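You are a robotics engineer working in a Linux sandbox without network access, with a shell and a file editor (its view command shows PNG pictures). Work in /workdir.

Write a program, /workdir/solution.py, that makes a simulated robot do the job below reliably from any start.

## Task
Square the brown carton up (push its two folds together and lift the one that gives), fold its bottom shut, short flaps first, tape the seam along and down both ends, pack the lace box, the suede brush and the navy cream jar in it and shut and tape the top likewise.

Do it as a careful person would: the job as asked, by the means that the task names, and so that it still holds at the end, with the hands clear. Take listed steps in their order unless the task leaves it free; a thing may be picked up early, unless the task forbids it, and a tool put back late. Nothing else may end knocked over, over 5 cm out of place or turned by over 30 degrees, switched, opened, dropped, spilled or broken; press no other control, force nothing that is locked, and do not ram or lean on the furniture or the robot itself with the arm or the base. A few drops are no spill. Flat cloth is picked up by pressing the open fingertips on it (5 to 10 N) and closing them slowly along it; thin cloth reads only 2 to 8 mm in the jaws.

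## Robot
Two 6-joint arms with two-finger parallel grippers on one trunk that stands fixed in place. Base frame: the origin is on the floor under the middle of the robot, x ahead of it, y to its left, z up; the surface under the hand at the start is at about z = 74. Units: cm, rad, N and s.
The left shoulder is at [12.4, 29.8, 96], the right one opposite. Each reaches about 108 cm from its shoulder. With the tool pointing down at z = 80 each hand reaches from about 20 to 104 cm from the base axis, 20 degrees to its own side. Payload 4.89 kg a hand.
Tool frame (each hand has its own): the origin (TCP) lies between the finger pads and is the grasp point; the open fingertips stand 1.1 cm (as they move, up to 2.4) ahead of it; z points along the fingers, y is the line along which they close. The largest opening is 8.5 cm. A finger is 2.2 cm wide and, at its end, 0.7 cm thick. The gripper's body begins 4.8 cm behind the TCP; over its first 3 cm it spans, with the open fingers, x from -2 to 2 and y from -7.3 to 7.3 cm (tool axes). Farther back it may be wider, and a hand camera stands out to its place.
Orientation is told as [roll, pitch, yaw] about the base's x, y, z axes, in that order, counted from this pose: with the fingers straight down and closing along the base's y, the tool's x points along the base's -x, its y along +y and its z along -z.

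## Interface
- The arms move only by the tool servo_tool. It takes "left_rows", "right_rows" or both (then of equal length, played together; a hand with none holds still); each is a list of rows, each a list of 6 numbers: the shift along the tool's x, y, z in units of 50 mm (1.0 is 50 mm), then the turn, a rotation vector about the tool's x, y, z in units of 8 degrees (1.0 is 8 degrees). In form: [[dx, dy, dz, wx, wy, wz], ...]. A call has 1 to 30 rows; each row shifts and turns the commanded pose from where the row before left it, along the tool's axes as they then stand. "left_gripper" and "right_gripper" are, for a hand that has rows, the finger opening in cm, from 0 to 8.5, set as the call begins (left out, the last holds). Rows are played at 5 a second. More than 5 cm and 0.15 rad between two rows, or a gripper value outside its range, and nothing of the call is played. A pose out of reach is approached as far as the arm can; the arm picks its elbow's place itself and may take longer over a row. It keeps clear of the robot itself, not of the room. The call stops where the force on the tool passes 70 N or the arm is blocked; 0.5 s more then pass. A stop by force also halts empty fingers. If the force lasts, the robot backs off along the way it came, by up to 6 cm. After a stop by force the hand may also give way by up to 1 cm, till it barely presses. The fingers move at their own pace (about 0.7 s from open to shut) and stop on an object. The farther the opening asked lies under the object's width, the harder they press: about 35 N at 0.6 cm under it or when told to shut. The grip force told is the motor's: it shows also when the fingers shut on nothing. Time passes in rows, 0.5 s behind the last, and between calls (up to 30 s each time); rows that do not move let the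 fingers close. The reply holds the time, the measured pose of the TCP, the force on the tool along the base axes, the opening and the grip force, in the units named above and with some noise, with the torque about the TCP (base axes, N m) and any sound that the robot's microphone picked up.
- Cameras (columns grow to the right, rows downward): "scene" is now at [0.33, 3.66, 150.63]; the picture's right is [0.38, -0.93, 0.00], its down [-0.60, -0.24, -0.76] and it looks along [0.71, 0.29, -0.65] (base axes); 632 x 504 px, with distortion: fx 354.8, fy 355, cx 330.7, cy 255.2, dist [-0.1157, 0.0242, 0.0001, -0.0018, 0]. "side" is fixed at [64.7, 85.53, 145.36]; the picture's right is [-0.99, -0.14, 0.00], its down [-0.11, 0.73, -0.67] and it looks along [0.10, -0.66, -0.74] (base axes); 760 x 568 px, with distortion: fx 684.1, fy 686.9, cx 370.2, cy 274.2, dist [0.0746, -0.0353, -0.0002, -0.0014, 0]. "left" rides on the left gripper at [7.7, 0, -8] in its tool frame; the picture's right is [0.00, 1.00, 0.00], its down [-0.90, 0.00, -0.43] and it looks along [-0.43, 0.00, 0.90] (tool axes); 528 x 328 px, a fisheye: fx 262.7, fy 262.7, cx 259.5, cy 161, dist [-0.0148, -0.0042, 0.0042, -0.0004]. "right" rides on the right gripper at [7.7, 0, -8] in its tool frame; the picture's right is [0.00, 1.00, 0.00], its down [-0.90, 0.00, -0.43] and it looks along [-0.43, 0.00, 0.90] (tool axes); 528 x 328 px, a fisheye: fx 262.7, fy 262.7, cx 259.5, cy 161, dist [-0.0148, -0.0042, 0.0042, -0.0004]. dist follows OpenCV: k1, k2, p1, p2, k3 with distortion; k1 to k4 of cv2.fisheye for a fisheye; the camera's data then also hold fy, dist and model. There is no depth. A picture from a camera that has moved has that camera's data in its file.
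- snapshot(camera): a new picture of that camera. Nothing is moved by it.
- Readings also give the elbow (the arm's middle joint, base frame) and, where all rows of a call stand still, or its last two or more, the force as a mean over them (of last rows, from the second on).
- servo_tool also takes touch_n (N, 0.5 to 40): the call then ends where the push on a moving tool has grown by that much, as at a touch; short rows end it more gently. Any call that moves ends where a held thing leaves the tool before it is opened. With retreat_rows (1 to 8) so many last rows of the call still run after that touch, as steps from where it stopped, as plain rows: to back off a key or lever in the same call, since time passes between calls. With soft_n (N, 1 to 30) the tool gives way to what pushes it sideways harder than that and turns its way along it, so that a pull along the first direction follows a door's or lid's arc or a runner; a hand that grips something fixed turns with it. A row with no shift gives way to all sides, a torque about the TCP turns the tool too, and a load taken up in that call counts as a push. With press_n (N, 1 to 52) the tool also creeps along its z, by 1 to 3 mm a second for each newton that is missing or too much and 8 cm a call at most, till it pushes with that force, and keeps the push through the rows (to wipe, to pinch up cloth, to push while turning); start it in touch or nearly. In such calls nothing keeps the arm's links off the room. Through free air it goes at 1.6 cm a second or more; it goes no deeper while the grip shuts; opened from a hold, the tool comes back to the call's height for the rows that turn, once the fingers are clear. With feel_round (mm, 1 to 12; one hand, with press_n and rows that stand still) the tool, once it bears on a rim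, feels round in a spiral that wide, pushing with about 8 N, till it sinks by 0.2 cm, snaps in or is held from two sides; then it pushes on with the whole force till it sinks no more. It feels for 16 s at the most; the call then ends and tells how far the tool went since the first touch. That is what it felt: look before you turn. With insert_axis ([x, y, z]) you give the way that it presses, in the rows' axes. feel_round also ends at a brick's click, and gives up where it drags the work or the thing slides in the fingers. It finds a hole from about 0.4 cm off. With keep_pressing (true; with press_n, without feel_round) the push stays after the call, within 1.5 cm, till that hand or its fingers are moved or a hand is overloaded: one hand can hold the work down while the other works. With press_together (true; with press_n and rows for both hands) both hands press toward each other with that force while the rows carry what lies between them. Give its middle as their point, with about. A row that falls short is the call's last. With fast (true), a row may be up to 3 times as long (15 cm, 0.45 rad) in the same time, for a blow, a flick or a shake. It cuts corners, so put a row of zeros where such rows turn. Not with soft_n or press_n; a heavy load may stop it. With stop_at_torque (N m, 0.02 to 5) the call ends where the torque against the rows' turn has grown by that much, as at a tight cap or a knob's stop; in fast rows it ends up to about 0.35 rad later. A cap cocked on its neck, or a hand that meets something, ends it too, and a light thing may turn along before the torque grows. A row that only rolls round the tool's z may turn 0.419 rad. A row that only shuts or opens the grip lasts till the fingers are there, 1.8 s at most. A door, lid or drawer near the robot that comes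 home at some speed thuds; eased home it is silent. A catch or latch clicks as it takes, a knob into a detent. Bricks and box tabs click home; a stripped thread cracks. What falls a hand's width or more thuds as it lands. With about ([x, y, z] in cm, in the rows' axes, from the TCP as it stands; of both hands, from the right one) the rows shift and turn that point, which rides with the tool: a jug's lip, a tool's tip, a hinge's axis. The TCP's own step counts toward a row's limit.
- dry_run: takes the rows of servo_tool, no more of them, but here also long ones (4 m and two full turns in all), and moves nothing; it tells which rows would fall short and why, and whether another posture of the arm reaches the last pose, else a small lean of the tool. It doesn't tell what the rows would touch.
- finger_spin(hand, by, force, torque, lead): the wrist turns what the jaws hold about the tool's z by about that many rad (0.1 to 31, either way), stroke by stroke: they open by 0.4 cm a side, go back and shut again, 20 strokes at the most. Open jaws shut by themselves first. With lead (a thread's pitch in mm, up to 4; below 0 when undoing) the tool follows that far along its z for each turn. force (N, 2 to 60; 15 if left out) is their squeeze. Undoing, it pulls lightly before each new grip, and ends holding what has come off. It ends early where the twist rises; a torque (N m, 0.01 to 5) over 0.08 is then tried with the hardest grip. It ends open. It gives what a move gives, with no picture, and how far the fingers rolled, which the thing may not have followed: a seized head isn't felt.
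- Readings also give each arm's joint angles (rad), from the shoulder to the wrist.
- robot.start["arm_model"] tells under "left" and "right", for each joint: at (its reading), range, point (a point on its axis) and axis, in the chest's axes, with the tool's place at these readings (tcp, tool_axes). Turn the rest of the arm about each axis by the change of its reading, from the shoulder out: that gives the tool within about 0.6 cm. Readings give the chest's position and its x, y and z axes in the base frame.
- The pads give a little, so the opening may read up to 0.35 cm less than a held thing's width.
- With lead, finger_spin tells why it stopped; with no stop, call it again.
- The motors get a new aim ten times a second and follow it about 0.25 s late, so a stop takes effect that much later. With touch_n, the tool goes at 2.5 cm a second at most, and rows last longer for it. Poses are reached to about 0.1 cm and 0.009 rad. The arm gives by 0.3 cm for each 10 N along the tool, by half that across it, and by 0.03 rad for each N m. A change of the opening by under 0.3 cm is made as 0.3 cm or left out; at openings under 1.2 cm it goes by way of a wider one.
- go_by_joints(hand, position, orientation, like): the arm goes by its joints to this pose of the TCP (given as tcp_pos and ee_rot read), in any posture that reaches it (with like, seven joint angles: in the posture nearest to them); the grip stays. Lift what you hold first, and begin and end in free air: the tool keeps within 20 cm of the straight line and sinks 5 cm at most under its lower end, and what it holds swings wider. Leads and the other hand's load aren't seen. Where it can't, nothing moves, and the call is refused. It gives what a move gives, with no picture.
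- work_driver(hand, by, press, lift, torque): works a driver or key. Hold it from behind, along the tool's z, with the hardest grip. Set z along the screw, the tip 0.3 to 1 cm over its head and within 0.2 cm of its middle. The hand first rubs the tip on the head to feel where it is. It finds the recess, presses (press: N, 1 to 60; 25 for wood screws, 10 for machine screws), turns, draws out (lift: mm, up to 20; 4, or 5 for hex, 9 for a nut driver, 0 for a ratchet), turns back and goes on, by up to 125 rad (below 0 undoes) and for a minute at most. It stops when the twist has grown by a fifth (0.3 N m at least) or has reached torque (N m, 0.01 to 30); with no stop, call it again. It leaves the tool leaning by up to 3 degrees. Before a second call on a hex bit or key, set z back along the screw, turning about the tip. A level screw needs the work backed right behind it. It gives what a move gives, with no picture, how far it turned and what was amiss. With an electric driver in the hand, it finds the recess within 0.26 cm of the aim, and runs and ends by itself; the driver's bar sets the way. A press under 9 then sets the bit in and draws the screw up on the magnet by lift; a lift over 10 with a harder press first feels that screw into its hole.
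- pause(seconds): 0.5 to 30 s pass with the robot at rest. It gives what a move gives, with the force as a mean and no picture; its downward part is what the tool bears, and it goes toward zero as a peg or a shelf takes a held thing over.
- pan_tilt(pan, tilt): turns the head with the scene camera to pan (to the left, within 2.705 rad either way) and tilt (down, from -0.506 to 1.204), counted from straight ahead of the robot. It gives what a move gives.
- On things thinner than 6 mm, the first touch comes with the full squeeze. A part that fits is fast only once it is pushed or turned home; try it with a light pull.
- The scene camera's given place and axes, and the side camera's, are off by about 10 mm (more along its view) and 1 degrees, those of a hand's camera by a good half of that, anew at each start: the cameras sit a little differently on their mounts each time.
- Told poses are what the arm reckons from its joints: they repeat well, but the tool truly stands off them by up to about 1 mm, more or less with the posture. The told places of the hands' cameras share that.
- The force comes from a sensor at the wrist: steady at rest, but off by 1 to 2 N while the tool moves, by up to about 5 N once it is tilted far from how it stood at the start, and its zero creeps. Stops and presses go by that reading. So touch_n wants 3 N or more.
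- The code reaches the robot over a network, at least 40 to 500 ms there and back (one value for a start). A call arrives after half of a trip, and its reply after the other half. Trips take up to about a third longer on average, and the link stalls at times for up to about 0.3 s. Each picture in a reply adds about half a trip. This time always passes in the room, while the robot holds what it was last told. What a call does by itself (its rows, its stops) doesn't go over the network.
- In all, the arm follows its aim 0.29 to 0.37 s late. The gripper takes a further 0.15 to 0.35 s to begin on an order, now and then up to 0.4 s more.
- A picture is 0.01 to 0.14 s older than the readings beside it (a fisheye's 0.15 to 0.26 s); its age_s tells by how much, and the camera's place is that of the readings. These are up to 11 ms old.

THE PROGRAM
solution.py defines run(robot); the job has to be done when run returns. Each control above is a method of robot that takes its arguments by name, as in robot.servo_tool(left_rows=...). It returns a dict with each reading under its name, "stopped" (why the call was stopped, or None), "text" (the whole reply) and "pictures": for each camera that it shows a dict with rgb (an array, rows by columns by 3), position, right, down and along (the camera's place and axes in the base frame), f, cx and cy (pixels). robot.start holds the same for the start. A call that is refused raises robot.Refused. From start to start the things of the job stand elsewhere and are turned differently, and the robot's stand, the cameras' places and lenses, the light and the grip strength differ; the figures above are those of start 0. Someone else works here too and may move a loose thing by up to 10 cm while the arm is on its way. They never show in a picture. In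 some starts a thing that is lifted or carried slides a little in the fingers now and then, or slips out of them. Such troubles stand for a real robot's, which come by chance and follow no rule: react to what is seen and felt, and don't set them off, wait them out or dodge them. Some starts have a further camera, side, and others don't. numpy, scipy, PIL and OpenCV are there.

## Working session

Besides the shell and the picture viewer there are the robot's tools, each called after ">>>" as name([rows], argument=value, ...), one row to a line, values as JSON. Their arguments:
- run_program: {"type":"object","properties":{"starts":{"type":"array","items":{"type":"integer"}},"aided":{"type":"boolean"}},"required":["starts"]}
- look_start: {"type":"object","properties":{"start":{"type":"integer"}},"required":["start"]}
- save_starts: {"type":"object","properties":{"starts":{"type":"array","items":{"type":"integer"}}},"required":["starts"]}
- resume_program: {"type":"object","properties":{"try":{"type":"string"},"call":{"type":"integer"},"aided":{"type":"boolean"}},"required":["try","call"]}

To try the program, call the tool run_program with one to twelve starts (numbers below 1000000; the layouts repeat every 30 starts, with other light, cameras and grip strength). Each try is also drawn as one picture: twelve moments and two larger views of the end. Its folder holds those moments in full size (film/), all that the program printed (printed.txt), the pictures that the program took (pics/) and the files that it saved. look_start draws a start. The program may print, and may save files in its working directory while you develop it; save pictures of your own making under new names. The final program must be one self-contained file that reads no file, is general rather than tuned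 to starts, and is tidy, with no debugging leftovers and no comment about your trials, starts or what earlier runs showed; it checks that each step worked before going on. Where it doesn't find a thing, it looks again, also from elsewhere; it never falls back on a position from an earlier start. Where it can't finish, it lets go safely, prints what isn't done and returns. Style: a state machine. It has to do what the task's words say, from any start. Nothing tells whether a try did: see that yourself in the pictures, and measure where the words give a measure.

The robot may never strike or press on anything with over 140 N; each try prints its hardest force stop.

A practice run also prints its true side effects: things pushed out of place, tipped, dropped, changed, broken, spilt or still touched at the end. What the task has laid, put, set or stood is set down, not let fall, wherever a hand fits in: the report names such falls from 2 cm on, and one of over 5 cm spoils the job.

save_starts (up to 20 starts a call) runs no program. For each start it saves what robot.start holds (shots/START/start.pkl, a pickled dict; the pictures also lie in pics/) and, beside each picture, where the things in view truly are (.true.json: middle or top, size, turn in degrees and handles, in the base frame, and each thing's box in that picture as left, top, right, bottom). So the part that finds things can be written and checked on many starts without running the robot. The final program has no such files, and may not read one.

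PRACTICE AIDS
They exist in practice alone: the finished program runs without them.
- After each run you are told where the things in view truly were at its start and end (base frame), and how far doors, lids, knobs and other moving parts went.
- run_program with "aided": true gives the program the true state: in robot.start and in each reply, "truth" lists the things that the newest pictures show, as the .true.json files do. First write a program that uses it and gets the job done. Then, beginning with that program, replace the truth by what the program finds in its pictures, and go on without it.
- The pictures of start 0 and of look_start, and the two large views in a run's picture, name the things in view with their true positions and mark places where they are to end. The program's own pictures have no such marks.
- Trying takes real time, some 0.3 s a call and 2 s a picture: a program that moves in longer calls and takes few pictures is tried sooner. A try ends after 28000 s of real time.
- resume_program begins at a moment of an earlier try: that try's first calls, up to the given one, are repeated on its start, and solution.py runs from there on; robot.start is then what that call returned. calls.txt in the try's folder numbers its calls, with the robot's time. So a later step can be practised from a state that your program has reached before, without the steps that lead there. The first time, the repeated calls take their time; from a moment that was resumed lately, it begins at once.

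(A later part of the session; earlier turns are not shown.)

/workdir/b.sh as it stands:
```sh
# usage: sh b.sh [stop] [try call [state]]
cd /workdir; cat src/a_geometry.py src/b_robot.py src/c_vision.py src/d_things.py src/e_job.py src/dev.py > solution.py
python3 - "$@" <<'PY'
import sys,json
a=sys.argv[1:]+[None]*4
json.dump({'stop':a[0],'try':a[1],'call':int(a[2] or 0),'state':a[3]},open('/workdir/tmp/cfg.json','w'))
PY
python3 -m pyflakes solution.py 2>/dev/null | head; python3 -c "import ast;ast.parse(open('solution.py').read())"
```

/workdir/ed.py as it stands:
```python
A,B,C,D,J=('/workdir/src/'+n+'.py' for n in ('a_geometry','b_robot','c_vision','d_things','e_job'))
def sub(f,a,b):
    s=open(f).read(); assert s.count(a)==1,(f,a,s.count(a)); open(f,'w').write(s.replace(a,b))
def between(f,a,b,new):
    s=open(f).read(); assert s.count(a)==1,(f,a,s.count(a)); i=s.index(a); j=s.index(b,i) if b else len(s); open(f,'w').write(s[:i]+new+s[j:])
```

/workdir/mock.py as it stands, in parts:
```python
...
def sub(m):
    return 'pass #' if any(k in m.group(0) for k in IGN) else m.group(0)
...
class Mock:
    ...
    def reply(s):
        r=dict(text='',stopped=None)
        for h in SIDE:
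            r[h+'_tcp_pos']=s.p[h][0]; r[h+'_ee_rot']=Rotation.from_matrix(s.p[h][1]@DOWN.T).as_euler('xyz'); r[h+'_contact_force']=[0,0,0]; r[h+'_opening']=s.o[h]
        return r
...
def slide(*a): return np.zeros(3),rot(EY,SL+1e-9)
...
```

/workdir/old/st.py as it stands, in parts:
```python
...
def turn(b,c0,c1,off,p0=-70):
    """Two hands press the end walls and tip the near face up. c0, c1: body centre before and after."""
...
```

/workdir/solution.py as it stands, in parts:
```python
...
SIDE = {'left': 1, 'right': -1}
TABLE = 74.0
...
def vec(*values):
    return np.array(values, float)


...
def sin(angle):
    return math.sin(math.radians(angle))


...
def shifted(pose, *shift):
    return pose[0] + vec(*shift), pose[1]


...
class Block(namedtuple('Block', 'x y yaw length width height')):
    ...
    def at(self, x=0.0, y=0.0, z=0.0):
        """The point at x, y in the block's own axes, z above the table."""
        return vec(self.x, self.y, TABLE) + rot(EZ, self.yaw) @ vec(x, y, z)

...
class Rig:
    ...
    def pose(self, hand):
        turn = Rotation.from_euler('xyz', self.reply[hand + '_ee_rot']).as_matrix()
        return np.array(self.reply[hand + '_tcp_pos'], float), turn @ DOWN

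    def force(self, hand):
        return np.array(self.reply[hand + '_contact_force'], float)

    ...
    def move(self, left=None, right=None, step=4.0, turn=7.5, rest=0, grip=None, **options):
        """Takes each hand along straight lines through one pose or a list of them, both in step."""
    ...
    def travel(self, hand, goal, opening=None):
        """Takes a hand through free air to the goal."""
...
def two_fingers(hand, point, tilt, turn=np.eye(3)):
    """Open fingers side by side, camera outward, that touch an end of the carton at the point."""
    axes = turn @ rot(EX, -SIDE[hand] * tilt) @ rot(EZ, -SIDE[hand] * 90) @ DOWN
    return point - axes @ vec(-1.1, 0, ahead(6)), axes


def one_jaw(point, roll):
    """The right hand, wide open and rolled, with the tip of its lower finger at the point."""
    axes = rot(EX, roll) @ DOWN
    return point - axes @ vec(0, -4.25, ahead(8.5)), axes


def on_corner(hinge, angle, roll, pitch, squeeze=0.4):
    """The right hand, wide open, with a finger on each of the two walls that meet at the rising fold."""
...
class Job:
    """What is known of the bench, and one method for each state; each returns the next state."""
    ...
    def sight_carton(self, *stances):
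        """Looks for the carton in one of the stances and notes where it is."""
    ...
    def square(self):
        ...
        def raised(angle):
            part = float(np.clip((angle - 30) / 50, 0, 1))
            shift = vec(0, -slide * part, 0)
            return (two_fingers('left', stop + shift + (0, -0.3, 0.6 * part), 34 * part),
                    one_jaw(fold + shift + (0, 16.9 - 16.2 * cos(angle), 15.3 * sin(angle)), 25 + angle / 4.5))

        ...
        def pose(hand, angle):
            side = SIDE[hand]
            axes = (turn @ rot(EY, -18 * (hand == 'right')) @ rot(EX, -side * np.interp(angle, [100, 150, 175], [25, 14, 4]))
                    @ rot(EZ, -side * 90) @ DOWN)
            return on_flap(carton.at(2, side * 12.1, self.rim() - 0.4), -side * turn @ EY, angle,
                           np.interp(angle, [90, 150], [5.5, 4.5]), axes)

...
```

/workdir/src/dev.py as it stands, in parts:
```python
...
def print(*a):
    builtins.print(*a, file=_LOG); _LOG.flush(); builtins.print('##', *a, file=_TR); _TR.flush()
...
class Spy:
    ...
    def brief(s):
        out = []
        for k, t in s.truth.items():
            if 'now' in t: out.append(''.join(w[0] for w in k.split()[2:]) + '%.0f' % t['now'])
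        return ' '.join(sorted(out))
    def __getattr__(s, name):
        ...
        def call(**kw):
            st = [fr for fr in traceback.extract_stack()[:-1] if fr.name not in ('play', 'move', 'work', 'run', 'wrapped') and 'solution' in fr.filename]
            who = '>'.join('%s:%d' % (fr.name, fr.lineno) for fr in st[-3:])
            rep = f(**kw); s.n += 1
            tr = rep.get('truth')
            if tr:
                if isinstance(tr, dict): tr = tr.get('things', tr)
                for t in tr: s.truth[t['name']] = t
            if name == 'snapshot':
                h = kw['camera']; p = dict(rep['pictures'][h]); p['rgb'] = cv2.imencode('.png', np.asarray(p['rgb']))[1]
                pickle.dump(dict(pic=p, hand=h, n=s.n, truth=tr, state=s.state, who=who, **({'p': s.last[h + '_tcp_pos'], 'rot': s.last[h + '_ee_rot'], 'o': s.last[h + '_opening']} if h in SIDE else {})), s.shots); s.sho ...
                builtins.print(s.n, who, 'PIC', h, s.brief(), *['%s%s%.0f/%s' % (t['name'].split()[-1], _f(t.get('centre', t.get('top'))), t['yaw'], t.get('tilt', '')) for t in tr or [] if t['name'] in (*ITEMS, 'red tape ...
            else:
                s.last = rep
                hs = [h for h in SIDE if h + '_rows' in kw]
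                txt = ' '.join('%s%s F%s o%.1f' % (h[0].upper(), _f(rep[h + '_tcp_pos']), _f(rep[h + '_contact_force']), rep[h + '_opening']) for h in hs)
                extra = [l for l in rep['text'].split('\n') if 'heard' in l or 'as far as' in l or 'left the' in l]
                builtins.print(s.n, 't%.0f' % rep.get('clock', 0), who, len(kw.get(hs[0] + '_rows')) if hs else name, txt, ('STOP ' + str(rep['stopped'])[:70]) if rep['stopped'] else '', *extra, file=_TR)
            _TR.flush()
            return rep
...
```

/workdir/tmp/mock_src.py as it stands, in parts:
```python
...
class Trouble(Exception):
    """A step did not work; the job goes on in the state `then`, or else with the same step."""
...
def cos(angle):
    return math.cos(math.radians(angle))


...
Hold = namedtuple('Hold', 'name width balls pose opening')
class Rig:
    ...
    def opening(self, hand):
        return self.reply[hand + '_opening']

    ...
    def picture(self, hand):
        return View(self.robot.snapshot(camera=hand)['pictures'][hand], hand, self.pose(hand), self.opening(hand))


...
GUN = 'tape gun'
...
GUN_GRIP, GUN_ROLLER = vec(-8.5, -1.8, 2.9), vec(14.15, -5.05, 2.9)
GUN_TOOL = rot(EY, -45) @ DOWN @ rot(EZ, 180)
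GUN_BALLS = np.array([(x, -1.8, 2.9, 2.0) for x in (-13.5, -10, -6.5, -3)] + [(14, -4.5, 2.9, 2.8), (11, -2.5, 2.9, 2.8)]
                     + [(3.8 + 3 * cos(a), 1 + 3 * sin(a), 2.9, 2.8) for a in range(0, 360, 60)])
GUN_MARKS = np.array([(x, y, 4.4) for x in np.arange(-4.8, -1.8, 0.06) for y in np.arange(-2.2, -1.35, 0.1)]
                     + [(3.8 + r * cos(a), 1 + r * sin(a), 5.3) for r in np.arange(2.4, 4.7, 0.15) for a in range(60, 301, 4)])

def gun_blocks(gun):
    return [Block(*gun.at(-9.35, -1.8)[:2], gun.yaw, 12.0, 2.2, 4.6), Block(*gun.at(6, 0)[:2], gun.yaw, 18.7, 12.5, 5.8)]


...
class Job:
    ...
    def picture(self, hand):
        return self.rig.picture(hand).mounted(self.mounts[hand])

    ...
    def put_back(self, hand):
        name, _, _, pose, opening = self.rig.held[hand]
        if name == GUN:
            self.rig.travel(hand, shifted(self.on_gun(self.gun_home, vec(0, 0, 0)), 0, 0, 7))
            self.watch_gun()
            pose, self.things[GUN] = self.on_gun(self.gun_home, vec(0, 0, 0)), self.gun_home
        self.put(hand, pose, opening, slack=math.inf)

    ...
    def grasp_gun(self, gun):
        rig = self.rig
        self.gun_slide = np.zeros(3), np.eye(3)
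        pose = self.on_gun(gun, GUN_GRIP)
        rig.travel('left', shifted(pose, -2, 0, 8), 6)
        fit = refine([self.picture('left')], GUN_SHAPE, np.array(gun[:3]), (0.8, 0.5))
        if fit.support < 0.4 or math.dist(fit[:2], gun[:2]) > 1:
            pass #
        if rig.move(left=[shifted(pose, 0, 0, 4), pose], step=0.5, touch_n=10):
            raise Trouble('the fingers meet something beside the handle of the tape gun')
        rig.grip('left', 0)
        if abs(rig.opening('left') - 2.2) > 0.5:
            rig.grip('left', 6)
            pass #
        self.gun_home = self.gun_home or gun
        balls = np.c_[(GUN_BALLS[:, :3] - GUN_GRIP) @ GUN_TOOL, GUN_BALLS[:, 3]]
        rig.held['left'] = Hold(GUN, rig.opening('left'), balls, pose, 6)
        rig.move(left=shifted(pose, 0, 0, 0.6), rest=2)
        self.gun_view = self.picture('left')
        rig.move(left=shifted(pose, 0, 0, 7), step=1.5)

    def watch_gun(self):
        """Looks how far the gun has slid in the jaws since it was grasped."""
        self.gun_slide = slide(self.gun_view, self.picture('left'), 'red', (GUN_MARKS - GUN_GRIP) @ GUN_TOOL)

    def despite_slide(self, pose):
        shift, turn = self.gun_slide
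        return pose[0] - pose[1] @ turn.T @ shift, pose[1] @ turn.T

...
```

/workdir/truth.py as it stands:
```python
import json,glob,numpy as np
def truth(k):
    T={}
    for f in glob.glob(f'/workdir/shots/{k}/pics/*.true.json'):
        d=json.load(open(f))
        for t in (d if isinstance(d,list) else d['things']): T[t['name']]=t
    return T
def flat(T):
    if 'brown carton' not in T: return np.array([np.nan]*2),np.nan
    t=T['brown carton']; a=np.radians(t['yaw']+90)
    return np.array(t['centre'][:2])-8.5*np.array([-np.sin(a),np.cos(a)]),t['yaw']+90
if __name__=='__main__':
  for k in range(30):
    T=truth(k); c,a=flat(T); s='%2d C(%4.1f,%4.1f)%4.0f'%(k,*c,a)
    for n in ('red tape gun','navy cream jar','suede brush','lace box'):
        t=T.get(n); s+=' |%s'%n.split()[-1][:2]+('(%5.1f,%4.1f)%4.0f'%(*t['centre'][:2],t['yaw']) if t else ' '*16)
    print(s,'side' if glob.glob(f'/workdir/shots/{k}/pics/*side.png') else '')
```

```bash
cd /workdir && python3 - <<'EOF'
from ed import *
between(J, "    def watch_gun(self):", "    def despite_slide", '''    def watch_gun(self, most=math.inf):
        """Looks how far the gun has slid in the jaws since it was grasped."""
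        self.gun_slide = shift, turn = slide(self.gun_view, self.picture('left'), 'red', in_hand(GUN_MARKS))
        balls = np.c_[in_hand(GUN_BALLS) @ turn.T + shift, GUN_BALLS[:, 3]]
        self.rig.held['left'] = self.rig.held['left']._replace(balls=balls)
        if turn[0, 0] < cos(min(most, 180)):
            raise Trouble('the tape gun has turned in the fingers')

''')
sub(J, "def watch_gun(self, most=math.inf):", "def watch_gun(self, most=180):")
sub(J, "cos(min(most, 180))", "cos(most)")
sub(J, """        balls = np.c_[(GUN_BALLS[:, :3] - GUN_GRIP) @ GUN_TOOL, GUN_BALLS[:, 3]]
        rig.held['left'] = Hold(GUN, rig.opening('left'), balls, pose, 6)
""", """        rig.held['left'] = Hold(GUN, rig.opening('left'), np.c_[in_hand(GUN_BALLS), GUN_BALLS[:, 3]], pose, 6)
""")
sub(J, """        self.watch_gun()
        for along""", """        self.watch_gun(8)
        for along""")
sub(D, "def gun_blocks(gun):", '''def in_hand(points):
    """Points of the gun in the axes of the tool that holds it."""
    return (points[:, :3] - GUN_GRIP) @ GUN_TOOL


def gun_blocks(gun):''')
EOF
for sl in 0 -7; do echo SL $sl; SL=$sl python3 mock.py 0,1 lay_over 2>&1 | grep  -v carton | cut -c1-200; done; sh b.sh
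```

```text
SL 0
0 E 58.7 st [69.2 32. ] ali ali rel(jar)[85.2 14.   0. ][1s] rel(box)-[0s] pul(box)[90.  20.6 95. ][0s] squ sta sho lon tak tap ret ins calls 114 rows 1181 6s
      tape gun left bottom square:1022 -0.7
      tape gun left bottom square:1024 -0.7
      tape gun left bottom square:1041 -0.6
1 E 63.7 st [74.2 27.7] ali ali rel(jar)[70.7 -2.   0. ][1s] rel(box)-[0s] pul(box)[91.6  6.3 54. ][0s] rel(box)[88.7 10.  90. ][1s] squ sta sho lon tak tap ret ins calls 125 rows 1233 6s
      furn5 left bottom return_gun:1287>put_back:1004>travel:326 4.0
SL -7
0 E 58.7 st [69.2 32. ] ali ali rel(jar)[85.2 14.   0. ][1s] rel(box)-[0s] pul(box)[90.  20.6 95. ][0s] squ sta sho lon tak tap ret ins calls 114 rows 1182 6s
      tape gun left bottom square:1022 -0.7
      tape gun left bottom square:1024 -0.7
      tape gun left bottom square:1041 -0.6
1 E 63.7 st [74.2 27.7] ali ali rel(jar)[70.7 -2.   0. ][1s] rel(box)-[0s] pul(box)[91.6  6.3 54. ][0s] rel(box)[88.7 10.  90. ][1s] squ sta sho lon tak tap ret ins calls 125 rows 1228 6s
```

>>> run_program(starts=[1,7], aided=true)

```text
start 1: the program ran to its end; ended at 273 s after 112 calls; force stops 0; side effects: none; picture: runs/035_start1/film.png
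truly, at the start (base frame, cm): brown carton middle [82.3, 36.0, 74.2], turned -90.0 degrees; lace box middle [98.7, -0.7, 75.4], turned 54.0 degrees; brown carton inside top [77.9, 36.0, 82.8], turned -90.0 degrees; suede brush middle [83.8, 0.2, 76.0], turned -24.0 degrees; navy cream jar middle [72.3, 1.3, 76.1], turned -90.0 degrees; brown carton right bottom flap middle [73.3, 15.5, 74.5], turned to -0.0 degrees (shut 90.0, open 0.0); brown carton back bottom flap middle [72.9, 19.0, 75.2], turned to 0.0 degrees (shut 90.0, open 0.0); brown carton left bottom flap middle [73.3, 39.5, 74.9], turned to 0.0 degrees (shut 90.0, open 0.0); polishing cloth middle [86.1, -20.9, 76.1], its own corners [[80.2, -13.9, 74.2], [78.0, -23.5, 74.2], [93.2, -21.1, 74.2], [91.5, -9.6, 74.3]], 30% lying open; brown carton front bottom flap middle [72.9, 36.0, 74.2], turned to 0.0 degrees (shut 90.0, open 0.0)
truly, at the end (base frame, cm): brown carton middle [69.5, 35.9, 74.2], turned -90.0 degrees; lace box middle [70.8, -5.8, 75.4], turned 59.0 degrees; brown carton inside top [65.0, 35.9, 82.8], turned -90.0 degrees; suede brush middle [83.8, 0.2, 76.0], turned -24.0 degrees; navy cream jar middle [90.4, 8.3, 76.1], turned -45.0 degrees; brown carton left bottom flap middle [60.5, 41.7, 80.2], turned to 0.0 degrees (shut 90.0, open 0.0); brown carton left wall middle [69.5, 41.7, 80.2], turned to 42.0 degrees (shut 90.0, open 0.0); brown carton back bottom flap middle [60.1, 23.2, 85.9], turned to 0.1 degrees (shut 90.0, open 0.0); brown carton front bottom flap middle [60.1, 35.9, 74.2], turned to 0.1 degrees (shut 90.0, open 0.0); brown carton back wall middle [69.5, 23.2, 85.9], turned to 138.0 degrees (shut 90.0, open 0.0); brown carton left top flap middle [78.5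, 41.7, 80.2], turned to 0.0 degrees (shut 90.0, open 0.0)
truly, parts that move: brown carton right bottom flap turns from 90 (shut) to 0 (open) degrees: -0 at the start, -0 to -0 on the way, -0 at the end; brown carton back bottom flap turns from 90 (shut) to 0 (open) degrees: 0 at the start, 0 to 0.1 on the way, 0.1 at the end; brown carton left bottom flap turns from 90 (shut) to 0 (open) degrees: 0 at the start, 0 to 0 on the way, 0 at the end; brown carton front bottom flap turns from 90 (shut) to 0 (open) degrees: 0 at the start, 0 to 0.3 on the way, 0.1 at the end; brown carton back wall turns from 90 (shut) to 0 (open) degrees: 178 at the start, 75.6 to 178 on the way, 138 at the end; brown carton back top flap turns from 90 (shut) to 0 (open) degrees: 0 at the start, 0 to 0.1 on the way, 0.1 at the end; brown carton left wall turns from 90 (shut) to 0 (open) degrees: 2 at the start, 2 to 104.4 on the way, 42 at the end; brown carton front top flap turns from 90 (shut) to 0 (open) degrees: 0 at the start, 0 to 0 on the way, -0 at the end

start 7: the program ran to its end; ended at 340 s after 142 calls; force stops 0; side effects: none; picture: runs/035_start7/film.png
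truly, at the start (base frame, cm): brown carton middle [84.6, 35.2, 74.2], turned -93.0 degrees; lace box middle [104.8, 4.1, 75.3], turned -177.0 degrees; brown carton inside top [80.2, 35.4, 82.8], turned -93.0 degrees; suede brush middle [88.3, 0.3, 76.0], turned 3.0 degrees; navy cream jar middle [77.2, 3.2, 76.1], turned -24.0 degrees; brown carton left bottom flap middle [75.8, 39.2, 74.9], turned to 0.0 degrees (shut 90.0, open 0.0); brown carton front bottom flap middle [75.3, 35.7, 74.2], turned to 0.0 degrees (shut 90.0, open 0.0); brown carton left wall middle [84.8, 38.7, 74.9], turned to 2.0 degrees (shut 90.0, open 0.0); brown carton right bottom flap middle [74.5, 15.2, 74.5], turned to -0.0 degrees (shut 90.0, open 0.0); brown carton back bottom flap middle [74.3, 18.8, 75.2], turned to 0.0 degrees (shut 90.0, open 0.0); brown carton back wall middle [83.6, 18.2, 75.2], turned to 178.0 degrees (shut 90.0, open 0.0); brown carton left top flap middle [93.8, 38.2, 74.9], turned to 0.0 degrees (shut 90.0, open 0.0)
truly, at the end (base frame, cm): brown carton middle [72.2, 33.0, 74.2], turned -86.0 degrees; lace box middle [93.8, 37.6, 75.3], turned -89.0 degrees; brown carton inside top [67.8, 32.7, 82.8], turned -86.0 degrees; suede brush middle [75.8, -6.1, 76.1], turned 30.0 degrees; navy cream jar middle [98.4, 25.9, 76.1], turned 51.0 degrees; brown carton left bottom flap middle [62.9, 37.2, 79.1], turned to 0.0 degrees (shut 90.0, open 0.0); brown carton left wall middle [71.9, 37.9, 79.1], turned to 32.6 degrees (shut 90.0, open 0.0); brown carton front bottom flap middle [62.9, 32.3, 74.2], turned to -0.0 degrees (shut 90.0, open 0.0); brown carton back bottom flap middle [64.0, 18.0, 83.7], turned to 0.1 degrees (shut 90.0, open 0.0)
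truly, parts that move: brown carton left bottom flap turns from 90 (shut) to 0 (open) degrees: 0 at the start, 0 to 0 on the way, 0 at the end; brown carton front bottom flap turns from 90 (shut) to 0 (open) degrees: 0 at the start, 0 to 0.2 on the way, -0 at the end; brown carton left wall turns from 90 (shut) to 0 (open) degrees: 2 at the start, 2 to 90.7 on the way, 32.6 at the end; brown carton right bottom flap turns from 90 (shut) to 0 (open) degrees: -0 at the start, -0 to -0 on the way, -0 at the end; brown carton back bottom flap turns from 90 (shut) to 0 (open) degrees: 0 at the start, 0 to 0.1 on the way, 0.1 at the end; brown carton back wall turns from 90 (shut) to 0 (open) degrees: 178 at the start, 89.3 to 178 on the way, 147.4 at the end; brown carton left top flap turns from 90 (shut) to 0 (open) degrees: 0 at the start, 0 to 0 on the way, 0 at the end; brown carton back top flap turns from 90 (shut) to 0 (open) degrees: 0 at the start, 0 to 0.2 on the way, 0.2 at the end
```

```bash
cd /workdir && cat lg.sh tr.sh; sh lg.sh 035; grep -n "square" runs/035_start1/trace.txt | head -40 | cut -c1-230
```

```text
# sh lg.sh [run-prefix] ; shows log
d=$(ls -d /workdir/runs/${1}* | tail -1); echo $d; cut -c1-${2:-200} $d/log.txt
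# sh tr.sh from to [run-prefix]
d=$(ls -d /workdir/runs/${3}* | tail -1); awk -v a=$1 -v b=$2 '/^[0-9]/{n=$1} n>=a&&n<=b' $d/trace.txt | sed -E 's/the force on the tool changed.*/touch/; s/stopped in row/r/' | sed -E "s/bbf.* rw[0-9]+//; s/bbf.* rbf-?[0-9]+//; s/look:[0-9]+>picture:[0-9]+>picture:[0-9]+//; s/picture:[0-9]+>picture:[0-9]+//; s/>travel:[0-9]+/>T/" | cut -c1-${4:-230}
/workdir/runs/035_start7
[0 t0 cpu0] survey None  
[18 t49 cpu10] align flat (84.1,26.6,-3.1) bbf0 btf0 bw178 fbf0 ftf0 lbf0 ltf0 lw2 rbf-0
[37 t102 cpu11] align flat (73.3,27.5,0.0) bbf0 btf0 bw178 fbf0 ftf0 lbf0 ltf0 lw2 rbf-0
[39 t108 cpu12] gather flat (73.7,27.4,0.6) bbf0 btf0 bw178 fbf0 ftf0 lbf0 ltf0 lw2 rbf-0
[52 t143 cpu16] gather flat (73.7,27.4,0.6) bbf0 btf0 bw178 fbf0 ftf0 lbf0 ltf0 lw2 rbf-0 rtf-0
[65 t171 cpu17] gather flat (73.7,27.4,0.6) bbf0 btf0 bw178 fbf0 ftf0 lbf0 ltf0 lw2 rbf-0 rtf-0 rw2
[81 t200 cpu19] gather flat (73.7,27.4,0.6) bbf0 btf0 bw178 fbf0 ftf0 lbf0 ltf0 lw2 rbf-0 rtf-0 rw2
[94 t235 cpu23] gather flat (73.7,27.4,0.6) bbf0 btf0 bw178 fbf0 ftf0 lbf0 ltf0 lw2 rbf-0 rtf-0 rw2
[94 t235 cpu23] square flat (73.7,27.4,0.6) bbf0 btf0 bw178 fbf0 ftf0 lbf0 ltf0 lw2 rbf-0 rtf-0 rw2
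square: a move ended early: stopped in row 4 (right hand): the held thing left the tool; the commanded pose is now the measured one
[110 t278 cpu24] square squared (73.6,22.3,0.0) bbf0 btf0 bw147 fbf-0 ftf0 lbf0 ltf0 lw33 rbf-0 rtf-0 rw2
square: the carton is not seen flat
[116 t290 cpu26] square squared (73.6,22.3,0.0) bbf0 btf0 bw147 fbf-0 ftf0 lbf0 ltf0 lw33 rbf-0 rtf-0 rw2
square: the carton is not seen flat
[122 t300 cpu27] square squared (73.6,22.3,0.0) bbf0 btf0 bw147 fbf-0 ftf0 lbf0 ltf0 lw33 rbf-0 rtf-0 rw2
square: the carton is not seen flat
[128 t311 cpu28] square squared (73.6,22.3,0.0) bbf0 btf0 bw147 fbf-0 ftf0 lbf0 ltf0 lw33 rbf-0 rtf-0 rw2
square: the carton is not seen flat
[134 t320 cpu30] square squared (73.6,22.3,0.0) bbf0 btf0 bw147 fbf-0 ftf0 lbf0 ltf0 lw33 rbf-0 rtf-0 rw2
square: the carton is not seen flat
[140 t329 cpu31] finish squared (73.6,22.3,0.0) bbf0 btf0 bw147 fbf-0 ftf0 lbf0 ltf0 lw33 rbf-0 rtf-0 rw2
Not done: square the carton up, fold the bottom shut, tape the bottom, pack the lace box, pack the suede brush, pack the navy cream jar, fold the top shut, tape the top
[142 t340] end bbf0 btf0 bw147 fbf-0 ftf0 lbf0 ltf0 lw33 rbf-0 rtf-0 rw2
73:## [66 t178 cpu19] square flat (69.2,27.0,-0.4) bbf0 btf0 bw178 fbf0 ftf0 lbf0 ltf0 lw2 rbf-0 rtf-0 rw2
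76:69 t185 square:1018>travel:326 11 L(69.4,49.1,83.1) F(0.5,0.3,0.2) o6.0 
77:70 t188 square:1019>travel:326 13 R(69.1,8.8,84.7) F(-0.3,-0.5,0.3) o8.5 
78:71 t192 square:1020 2 L(69.4,49.0,77.5) F(0.7,0.5,0.3) o6.0 R(69.2,8.8,79.2) F(-0.2,-0.1,0.2) o8.5 
79:72 t194 square:1022 6 L(69.4,49.0,76.0) F(0.6,0.2,0.4) o6.0 R(69.2,8.8,77.7) F(-0.1,-0.3,0.4) o8.5 
80:73 t196 square:1024 7 L(69.4,48.4,76.1) F(0.1,10.8,0.1) o6.0 R(69.3,10.0,77.7) F(-0.1,-10.9,-0.2) o8.6 
81:74 t203 square:1041 30 L(69.5,41.7,76.1) F(0.3,8.5,8.6) o6.1 R(70.1,18.8,89.9) F(0.5,-3.6,8.6) o8.7 
82:75 t205 square:1041 6 L(69.5,41.8,76.1) F(0.7,9.9,8.5) o6.2 R(70.0,20.6,89.9) F(-0.4,-5.7,10.2) o8.7 
83:76 t207 square:1044>press:262 4 R(70.0,20.6,89.9) F(0.5,-5.2,14.0) o8.7 
84:77 t208 square:1046 7 L(68.1,47.1,81.2) F(0.0,-1.1,1.6) o6.0 STOP stopped in row 3 (left hand): the held thing left the tool; the comman stopped in row 3 (left hand): the held thing left the tool; the commanded pose is now the 
85:## square: a move ended early: stopped in row 3 (left hand): the held thing left the tool; the commanded pose is now the measured one
89:## [80 t212 cpu19] square squared (69.3,27.7,0.0) bbf0 btf0 bw117 fbf0 ftf0 lbf0 ltf0 lw63 rbf-0 rtf-0 rw2
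96:## square: the carton is not seen flat
97:## [86 t223 cpu21] square squared (69.3,27.7,0.0) bbf0 btf0 bw138 fbf0 ftf-0 lbf0 ltf0 lw42 rbf-0 rtf-0 rw2
104:## square: the carton is not seen flat
105:## [92 t235 cpu23] square squared (69.3,27.7,0.0) bbf0 btf0 bw138 fbf0 ftf-0 lbf0 ltf0 lw42 rbf-0 rtf-0 rw2
112:## square: the carton is not seen flat
113:## [98 t244 cpu24] square squared (69.3,27.7,0.0) bbf0 btf0 bw138 fbf0 ftf-0 lbf0 ltf0 lw42 rbf-0 rtf-0 rw2
120:## square: the carton is not seen flat
121:## [104 t253 cpu26] square squared (69.3,27.7,0.0) bbf0 btf0 bw138 fbf0 ftf-0 lbf0 ltf0 lw42 rbf-0 rtf-0 rw2
128:## square: the carton is not seen flat
129:## [110 t262 cpu28] finish squared (69.3,27.7,0.0) bbf0 btf0 bw138 fbf0 ftf-0 lbf0 ltf0 lw42 rbf-0 rtf-0 rw2
132:## Not done: square the carton up, fold the bottom shut, tape the bottom, pack the lace box, pack the suede brush, pack the navy cream jar, fold the top shut, tape the top
```

```bash
cd /workdir && grep -n "square" runs/035_start7/trace.txt | head -30 | cut -c1-230
```

```text
103:## [94 t235 cpu23] square flat (73.7,27.4,0.6) bbf0 btf0 bw178 fbf0 ftf0 lbf0 ltf0 lw2 rbf-0 rtf-0 rw2
106:97 t244 square:1018>travel:326 17 L(73.3,49.8,83.0) F(-0.1,-0.4,0.9) o6.0 
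107:98 t248 square:1019>travel:326 13 R(73.8,9.6,84.7) F(-0.1,-1.0,0.1) o8.5 
108:99 t251 square:1020 2 L(73.4,49.9,77.5) F(0.2,-0.2,-0.1) o6.0 R(73.8,9.6,79.2) F(0.0,-0.4,0.5) o8.5 
109:100 t253 square:1022 6 L(73.4,49.9,76.0) F(-0.3,0.3,0.5) o6.0 R(73.9,9.6,77.7) F(0.3,-0.3,0.4) o8.5 
110:101 t256 square:1024 7 L(73.4,49.2,76.0) F(-0.1,10.4,-0.9) o6.0 R(73.9,10.8,77.6) F(-0.5,-10.7,-0.5) o8.6 
111:102 t262 square:1041 30 L(73.5,36.5,76.1) F(-0.8,12.2,6.1) o6.2 R(74.4,10.2,89.3) F(-0.4,-5.2,5.9) o8.6 
112:103 t266 square:1041 11 L(73.5,36.8,76.1) F(3.2,22.6,-0.2) o6.2 R(74.5,13.4,91.8) F(-2.2,-54.4,41.4) o8.9 
113:104 t268 square:1044>press:262 4 R(74.5,13.7,92.2) F(-2.7,-48.2,35.8) o8.8 
114:105 t270 square:1044>press:262 4 R(74.5,14.0,92.5) F(-1.0,-35.7,26.6) o8.8 
115:106 t272 square:1044>press:262 4 R(74.4,14.3,92.5) F(-0.8,-28.4,21.2) o8.8 
116:107 t273 square:1044>press:262 4 R(74.4,14.6,92.5) F(0.1,-23.7,18.1) o8.8 
117:108 t275 square:1046 7 L(71.3,43.4,83.4) F(-0.1,-0.8,-1.4) o6.0 STOP stopped in row 4 (right hand): the held thing left the tool; the comma stopped in row 4 (right hand): the held thing left the tool; the commanded pose is now
118:## square: a move ended early: stopped in row 4 (right hand): the held thing left the tool; the commanded pose is now the measured one
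121:## [110 t278 cpu24] square squared (73.6,22.3,0.0) bbf0 btf0 bw147 fbf-0 ftf0 lbf0 ltf0 lw33 rbf-0 rtf-0 rw2
128:## square: the carton is not seen flat
129:## [116 t290 cpu26] square squared (73.6,22.3,0.0) bbf0 btf0 bw147 fbf-0 ftf0 lbf0 ltf0 lw33 rbf-0 rtf-0 rw2
136:## square: the carton is not seen flat
137:## [122 t300 cpu27] square squared (73.6,22.3,0.0) bbf0 btf0 bw147 fbf-0 ftf0 lbf0 ltf0 lw33 rbf-0 rtf-0 rw2
144:## square: the carton is not seen flat
145:## [128 t311 cpu28] square squared (73.6,22.3,0.0) bbf0 btf0 bw147 fbf-0 ftf0 lbf0 ltf0 lw33 rbf-0 rtf-0 rw2
152:## square: the carton is not seen flat
153:## [134 t320 cpu30] square squared (73.6,22.3,0.0) bbf0 btf0 bw147 fbf-0 ftf0 lbf0 ltf0 lw33 rbf-0 rtf-0 rw2
160:## square: the carton is not seen flat
161:## [140 t329 cpu31] finish squared (73.6,22.3,0.0) bbf0 btf0 bw147 fbf-0 ftf0 lbf0 ltf0 lw33 rbf-0 rtf-0 rw2
164:## Not done: square the carton up, fold the bottom shut, tape the bottom, pack the lace box, pack the suede brush, pack the navy cream jar, fold the top shut, tape the top
```

```bash
cd /workdir && sh tr.sh 74 82 035_start1; sh tr.sh 101 112 035_start7; cat runs/035_start7/calls.txt | sed -n 100,110p | cut -c1-200; ls runs/035_start7/film
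```

```text
74 t203 square:1041 30 L(69.5,41.7,76.1) F(0.3,8.5,8.6) o6.1 R(70.1,18.8,89.9) F(0.5,-3.6,8.6) o8.7 
75 t205 square:1041 6 L(69.5,41.8,76.1) F(0.7,9.9,8.5) o6.2 R(70.0,20.6,89.9) F(-0.4,-5.7,10.2) o8.7 
76 t207 square:1044>press:262 4 R(70.0,20.6,89.9) F(0.5,-5.2,14.0) o8.7 
77 t208 square:1046 7 L(68.1,47.1,81.2) F(0.0,-1.1,1.6) o6.0 STOP r 3 (left hand): the held thing left the tool; the comman stopped in row 3 (left hand): the held thing left the tool; the commanded pose is now the measured one
## square: a move ended early: r 3 (left hand): the held thing left the tool; the commanded pose is now the measured one
78 t210 recover:1359 2 R(69.9,20.8,92.5) F(0.3,-0.2,-1.2) o8.5 
79 t211 recover:1359 2 R(69.9,20.8,95.5) F(0.2,-0.1,-1.1) o8.5 
80 t212 recover:1359 2 R(69.9,20.8,98.5) F(0.0,-0.2,-1.5) o8.5 
## [80 t212 cpu19] square squared (69.3,27.7,0.0) 
81 t218 sight_carton:758>look:750>T 21 L(74.0,33.9,100.7) F(0.8,-0.3,-0.8) o8.5 
82  PIC left  box(70.8,-5.8,75.4)59/0 inside(65.0,35.9,82.8)-90/ brush(83.8,0.2,76.0)-24/0 jar(90.4,8.3,76.1)-45/0 gun(87.2,57.4,76.9)10/0
101 t256 square:1024 7 L(73.4,49.2,76.0) F(-0.1,10.4,-0.9) o6.0 R(73.9,10.8,77.6) F(-0.5,-10.7,-0.5) o8.6 
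102 t262 square:1041 30 L(73.5,36.5,76.1) F(-0.8,12.2,6.1) o6.2 R(74.4,10.2,89.3) F(-0.4,-5.2,5.9) o8.6 
103 t266 square:1041 11 L(73.5,36.8,76.1) F(3.2,22.6,-0.2) o6.2 R(74.5,13.4,91.8) F(-2.2,-54.4,41.4) o8.9 
104 t268 square:1044>press:262 4 R(74.5,13.7,92.2) F(-2.7,-48.2,35.8) o8.8 
105 t270 square:1044>press:262 4 R(74.5,14.0,92.5) F(-1.0,-35.7,26.6) o8.8 
106 t272 square:1044>press:262 4 R(74.4,14.3,92.5) F(-0.8,-28.4,21.2) o8.8 
107 t273 square:1044>press:262 4 R(74.4,14.6,92.5) F(0.1,-23.7,18.1) o8.8 
108 t275 square:1046 7 L(71.3,43.4,83.4) F(-0.1,-0.8,-1.4) o6.0 STOP r 4 (right hand): the held thing left the tool; the comma stopped in row 4 (right hand): the held thing left the tool; the commanded pose is now the measured one
## square: a move ended early: r 4 (right hand): the held thing left the tool; the commanded pose is now the measured one
109 t276 recover:1359 2 R(74.2,15.5,94.3) F(0.1,-1.0,-1.7) o8.5 
110 t278 recover:1359 2 R(74.2,15.5,97.3) F(0.4,-0.2,-0.9) o8.5 
## [110 t278 cpu24] square squared (73.6,22.3,0.0) 
111 t283 sight_carton:758>look:750>T 23 L(78.3,28.5,100.8) F(-0.4,0.0,-0.9) o8.5 
112  PIC left  box(93.8,37.6,75.3)-89/0 inside(67.8,32.7,82.8)-86/ brush(75.8,-6.1,76.1)30/0 jar(98.4,25.9,76.1)51/0 gun(95.2,60.7,76.9)1/0
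100 253.2 s servo_tool
101 255.5 s servo_tool
102 262.5 s servo_tool
103 265.7 s servo_tool
104 268.1 s servo_tool
105 269.9 s servo_tool
106 271.6 s servo_tool
107 273.4 s servo_tool
108 274.9 s servo_tool
109 276.3 s servo_tool
110 277.6 s servo_tool
00_0s.png
01_27s.png
02_60s.png
03_79s.png
04_97s.png
05_119s.png
06_143s.png
07_171s.png
08_203s.png
09_244s.png
10_294s.png
11_340s.png
```

View /workdir/runs/035_start7/film.png

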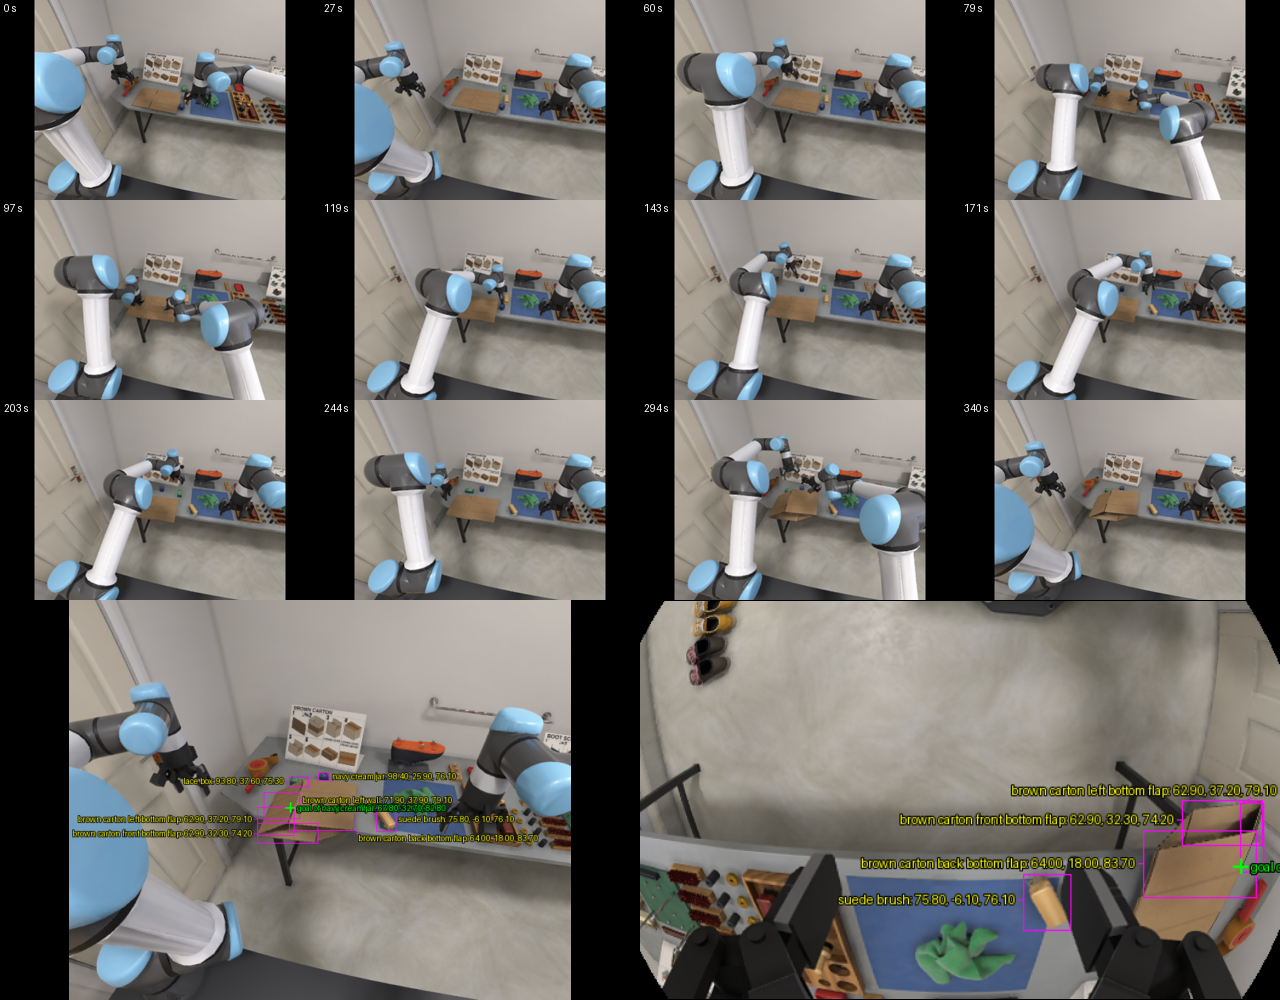

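```bash
cd /workdir && for r in 029_start7 029_start1 029_start2 029_start0; do echo $r; grep -n "square" runs/$r/trace.txt | sed -n 4,14p | cut -c1-190; done; grep -A52 "def square" runs/029_start7/solution.py | tail -32
```

```text
029_start7
109:100 t250 square:980 2 L(73.4,49.8,77.5) F(-0.3,-0.1,-0.1) o6.0 R(73.8,9.6,79.2) F(0.3,-0.8,-0.3) o8.5 
110:101 t252 square:982 6 L(73.3,49.8,76.1) F(0.0,0.5,0.3) o6.0 R(73.8,9.6,77.8) F(-0.2,-0.5,-0.1) o8.5 
111:102 t254 square:984 7 L(73.4,49.2,76.1) F(-0.2,9.0,0.6) o6.0 R(73.9,10.8,77.7) F(-0.3,-9.6,0.1) o8.6 
112:103 t261 square:997 30 L(73.4,35.9,76.2) F(-0.8,7.1,-1.7) o6.0 R(74.4,10.2,89.4) F(0.3,-4.6,5.9) o8.6 
113:104 t263 square:997 2 L(73.4,36.0,76.2) F(0.7,9.7,-2.4) o6.0 R(74.5,11.0,89.5) F(-0.7,-14.2,7.0) o8.7 
114:105 t265 square:1000 8 L(67.3,49.7,100.1) F(-0.4,-0.2,-1.5) o6.0 
115:106 t268 square:1005 8 R(73.9,20.3,87.4) F(0.7,-0.9,-0.9) o8.5 
116:107 t272 square:1006 17 R(73.9,24.4,83.3) F(0.3,-1.7,-0.2) o8.5 
117:108 t276 square:1007 12 R(74.3,12.4,89.3) F(0.9,-0.5,-0.7) o8.5 
118:109 t278 square:1008 9 R(71.3,2.3,95.2) F(1.2,-0.4,-0.8) o8.5 
121:## square: the carton has not opened
029_start1
78:71 t187 square:980 2 L(68.9,49.2,77.6) F(0.7,1.0,0.7) o6.0 R(69.3,9.0,79.2) F(0.1,-0.2,0.2) o8.5 
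79:72 t189 square:982 6 L(69.0,49.2,76.1) F(-0.2,0.4,0.3) o6.0 R(69.3,9.0,77.7) F(-0.2,-0.2,0.4) o8.5 
80:73 t191 square:984 7 L(69.0,48.5,76.1) F(0.0,11.7,-0.3) o6.0 R(69.4,10.2,77.7) F(-0.3,-11.7,-0.1) o8.6 
81:74 t198 square:997 27 L(69.0,41.3,76.1) F(0.7,3.7,0.8) o6.0 R(70.0,16.8,89.5) F(-1.5,-3.1,5.2) o8.6 
82:75 t200 square:1000 8 L(63.0,55.0,100.2) F(-0.1,-0.2,1.3) o6.0 
83:76 t202 square:1005 8 R(69.6,25.7,87.5) F(-0.3,-0.9,-0.4) o8.5 
84:77 t207 square:1006 17 R(69.7,29.9,83.5) F(-0.2,-1.7,0.2) o8.5 
85:78 t210 square:1007 12 R(70.0,17.8,89.3) F(0.1,0.5,-0.2) o8.5 
86:79 t213 square:1008 9 R(66.9,7.8,95.2) F(-0.2,0.4,-0.1) o8.5 
89:## square: the carton has not opened
90:## [81 t216 cpu15] stand squared (72.2,38.2,-0.9) bbf0 btf0 bw156 fbf0 ftf-0 lbf0 ltf2 lw24 rbf-0 rtf-0 rw2
029_start2
108:99 t209 square:980 2 L(68.8,52.8,77.6) F(-0.4,0.3,1.1) o6.0 R(68.9,12.5,79.2) F(0.7,0.7,1.2) o8.5 
109:100 t211 square:982 6 L(68.8,52.8,76.1) F(-0.1,-0.7,1.3) o6.0 R(68.8,12.6,77.7) F(1.1,1.0,1.0) o8.5 
110:101 t213 square:984 7 L(68.8,52.2,76.1) F(0.4,11.5,0.2) o6.0 R(69.0,13.7,77.7) F(0.7,-11.4,0.7) o8.6 
111:102 t220 square:997 30 L(68.8,41.3,76.2) F(1.6,6.1,-1.3) o6.1 R(69.8,16.2,89.5) F(1.0,-3.3,9.0) o8.7 
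112:103 t221 square:997 1 L(68.8,41.3,76.1) F(1.7,5.8,-1.2) o6.1 R(69.7,16.8,89.6) F(-0.8,-3.2,10.9) o8.7 
113:104 t223 square:1000 8 L(62.7,55.0,100.1) F(0.2,-1.2,-0.3) o6.0 
114:105 t225 square:1005 8 R(69.2,25.9,88.0) F(-0.6,3.1,4.5) o8.6 
115:106 t228 square:1006 17 R(69.4,27.9,86.5) F(-1.0,0.3,2.5) o8.6 STOP stopped in row 11 (right hand): the force on the tool changed by as mu
116:107 t231 square:1007 9 R(69.7,17.9,89.4) F(0.8,2.3,6.1) o8.5 
117:108 t233 square:1008 9 R(66.7,7.9,95.2) F(0.9,1.6,1.8) o8.5 
120:## [110 t236 cpu15] stand squared (69.0,23.6,2.2) -0 bbf0 btf0 bw103 fbf0 ftf0 lbf0 ltf0 lw77 rbf0 rtf-0 rw2
029_start0
80:73 t173 square:979>travel:316 14 R(63.5,17.0,84.7) F(-0.6,0.3,-0.4) o8.5 
81:74 t176 square:980 2 L(64.9,57.2,77.6) F(1.0,-0.3,0.6) o6.0 R(63.5,17.0,79.2) F(-0.8,0.7,0.1) o8.5 
82:75 t178 square:982 6 L(64.9,57.2,76.0) F(0.5,-0.1,0.9) o6.0 R(63.5,17.0,77.7) F(-0.8,1.0,-0.2) o8.5 
83:76 t181 square:984 7 L(64.8,56.7,76.1) F(-0.1,12.6,-0.4) o6.0 R(63.6,18.2,77.6) F(0.0,-12.0,-0.4) o8.6 
84:77 t188 square:997 30 L(64.9,45.7,76.2) F(1.9,6.2,-0.8) o6.0 R(65.1,20.6,89.4) F(-0.9,-4.1,7.5) o8.6 
85:78 t189 square:997 1 L(64.9,45.7,76.2) F(1.1,6.5,1.3) o6.0 R(65.0,21.1,89.5) F(-1.9,-5.6,8.1) o8.6 
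86:79 t191 square:1000 8 L(58.8,59.4,100.1) F(1.3,-1.7,0.2) o6.0 
87:80 t194 square:1005 8 R(64.6,30.5,89.2) F(4.1,9.8,28.9) o8.6 
88:81 t197 square:1006 17 R(64.6,32.4,86.4) F(0.4,-1.4,3.8) o8.6 STOP stopped in row 11 (right hand): the force on the tool changed by as mu
89:82 t199 square:1007 9 R(64.9,22.2,89.4) F(-1.7,2.1,4.6) o8.5 
90:83 t202 square:1008 9 R(62.0,12.1,95.1) F(0.0,0.9,-0.3) o8.5 
            return (two_fingers('left', stop + shift + (0, -0.3, 0.6 * part), 22 * part),
                    one_jaw(fold + shift + (0, 16.9 - 16.2 * cos(angle), 15.3 * sin(angle)), 25 + angle / 4.5))

        left, right = map(list, zip(*map(raised, range(5, 61, 5))))
        hinge = vec(flat.x, self.station[1] - 12, TABLE + 0.3)
        rig.move(left=left + [raised(80)[0]], step=1,
                 right=right + [on_corner(hinge, 82, 47, 10, 0.2), on_corner(hinge, 88, 46, 12)])
        self.set_carton('squared', flat.x, self.station[1])
        rig.move(left=[shifted(rig.aim['left'], 0, 2.5, 2.5), shifted(rig.aim['left'], -6, 14, 24)])

        def bent(angle):
            return on_corner(hinge, angle, 90 - angle / 2, min(30, angle / 2 - 32))

        rig.move(right=[bent(angle) for angle in range(92, 128, 5)], step=1.5)
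        stopped = rig.move(right=[bent(angle) for angle in range(130, 151, 4)], step=0.4, touch_n=15)
        rig.move(right=[bent(angle) for angle in range(132, 91, -5)], step=1.5)
        rig.move(right=[shifted(rig.aim['right'], 0, -2, 1.5), shifted(rig.aim['right'], -3, -10, 6)], step=1.5)
        self.sight_carton('squared', 'flat')
        if not stopped or self.stance != 'squared':
            raise Trouble('the carton has not opened', 'square' if self.stance == 'flat' else 'stand')
        self.done.add('square the carton up')
        return 'stand'

    def tip(self, after, x):
        """Takes the carton by its ends between both hands and turns its near side up."""
        rig, carton = self.rig, self.carton
        start, end = carton.at(STANCES[self.stance][3], 0, STANCES[self.stance][4]), vec(x, self.station[1], TABLE + STANCES[after][4])
        offset = vec(0, 0, 0) if self.stance == 'bottom shut' else vec(-0.5, 0, 1.0)

        def hands(angle, gap, lift):
            part = angle / 90
            middle = start + (end - start) * part
```

```bash
cd /workdir && python3 - <<'EOF'
from ed import *
sub(J, "stop + shift + (0, -0.3, 0.6 * part), 34 * part)", "stop + shift + (0, -0.3, 1.3 * part), 34 * part)")
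sub('/workdir/src/dev.py', "hs = [h for h in SIDE if h + '_rows' in kw]", "hs = [h for h in SIDE if h + '_rows' in kw]; hs += [h for h in SIDE if h not in hs and np.linalg.norm(rep[h + '_contact_force']) > 4]")
sub('/workdir/src/dev.py', "len(kw.get(hs[0] + '_rows')) if hs else name", "len(kw.get(hs[0] + '_rows', [])) if hs else name")
EOF
cat > tmp/x4.py <<'EOF'

def _square(self):
    rig = self.rig
    flat = self.sight_carton('flat')
    stop, fold = flat.at(0, 20.45, 0.15), flat.at(0, -20.45, 0.9)
    rig.travel('left', two_fingers('left', stop + (0, 0.7, 7), 0), 6)
    rig.travel('right', one_jaw(fold + (0, -0.9, 7), 25), 8.5)
    rig.move(left=two_fingers('left', stop + (0, 0.7, 0), 0), right=one_jaw(fold + (0, -0.9, 0), 25), step=1, rest=3)
    zero = rig.force('right')
    rig.move(left=two_fingers('left', stop - (0, 0.3, 0), 0), right=one_jaw(fold + (0, 0.7, 0), 25), step=0.5, rest=3)
    slide = stop[1] - 12 - self.station[1]
    def raised(angle):
        part = float(np.clip((angle - 30) / 50, 0, 1))
        shift = vec(0, -slide * part, 0)
        return (two_fingers('left', stop + shift + (0, -0.3, 1.3 * part), 34 * part),
                one_jaw(fold + shift + (0, 16.9 - 16.2 * cos(angle), 15.3 * sin(angle)), 25 + angle / 4.5))
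    left, right = map(list, zip(*map(raised, range(5, 61, 5))))
    hinge = vec(flat.x, self.station[1] - 12, TABLE + 0.3)
    def bent(angle, deeper=0.0):
        return shifted(on_corner(hinge, angle, 90 - angle / 2, min(30, angle / 2 - 32)), 0, 0, -deeper)
    rig.move(left=left + [raised(80)[0]], step=1, right=right + [on_corner(hinge, 82, 47, 10, 0.2)], rest=3)
    def show(tag):
        for cam in ('scene', 'left', 'right'):
            r = rig.robot.snapshot(camera=cam)
        print(tag, rig.robot.brief(), 'L', rig.force('left'), rig.reply['left_grasp_force'], rig.reply['left_torque'], 'R', rig.force('right'), rig.reply['right_grasp_force'], rig.reply['right_torque'], rig.pose('right')[0])
        print('     ', [(n[13:], t.get('centre'), t.get('now')) for n, t in rig.robot.truth.items() if 'wall' in n or n == 'brown carton'])
    show(82)
    for a in (86, 89, 92, 95, 100, 105):
        rig.move(right=bent(a), rest=3)
        show(a)
        if np.linalg.norm(rig.force('right')) > 40: break
    raise _Stop
Job.square = _square
EOF
sh b.sh stand 035_start7 94 && cat tmp/x4.py >> solution.py
```

```text
(no output)
```

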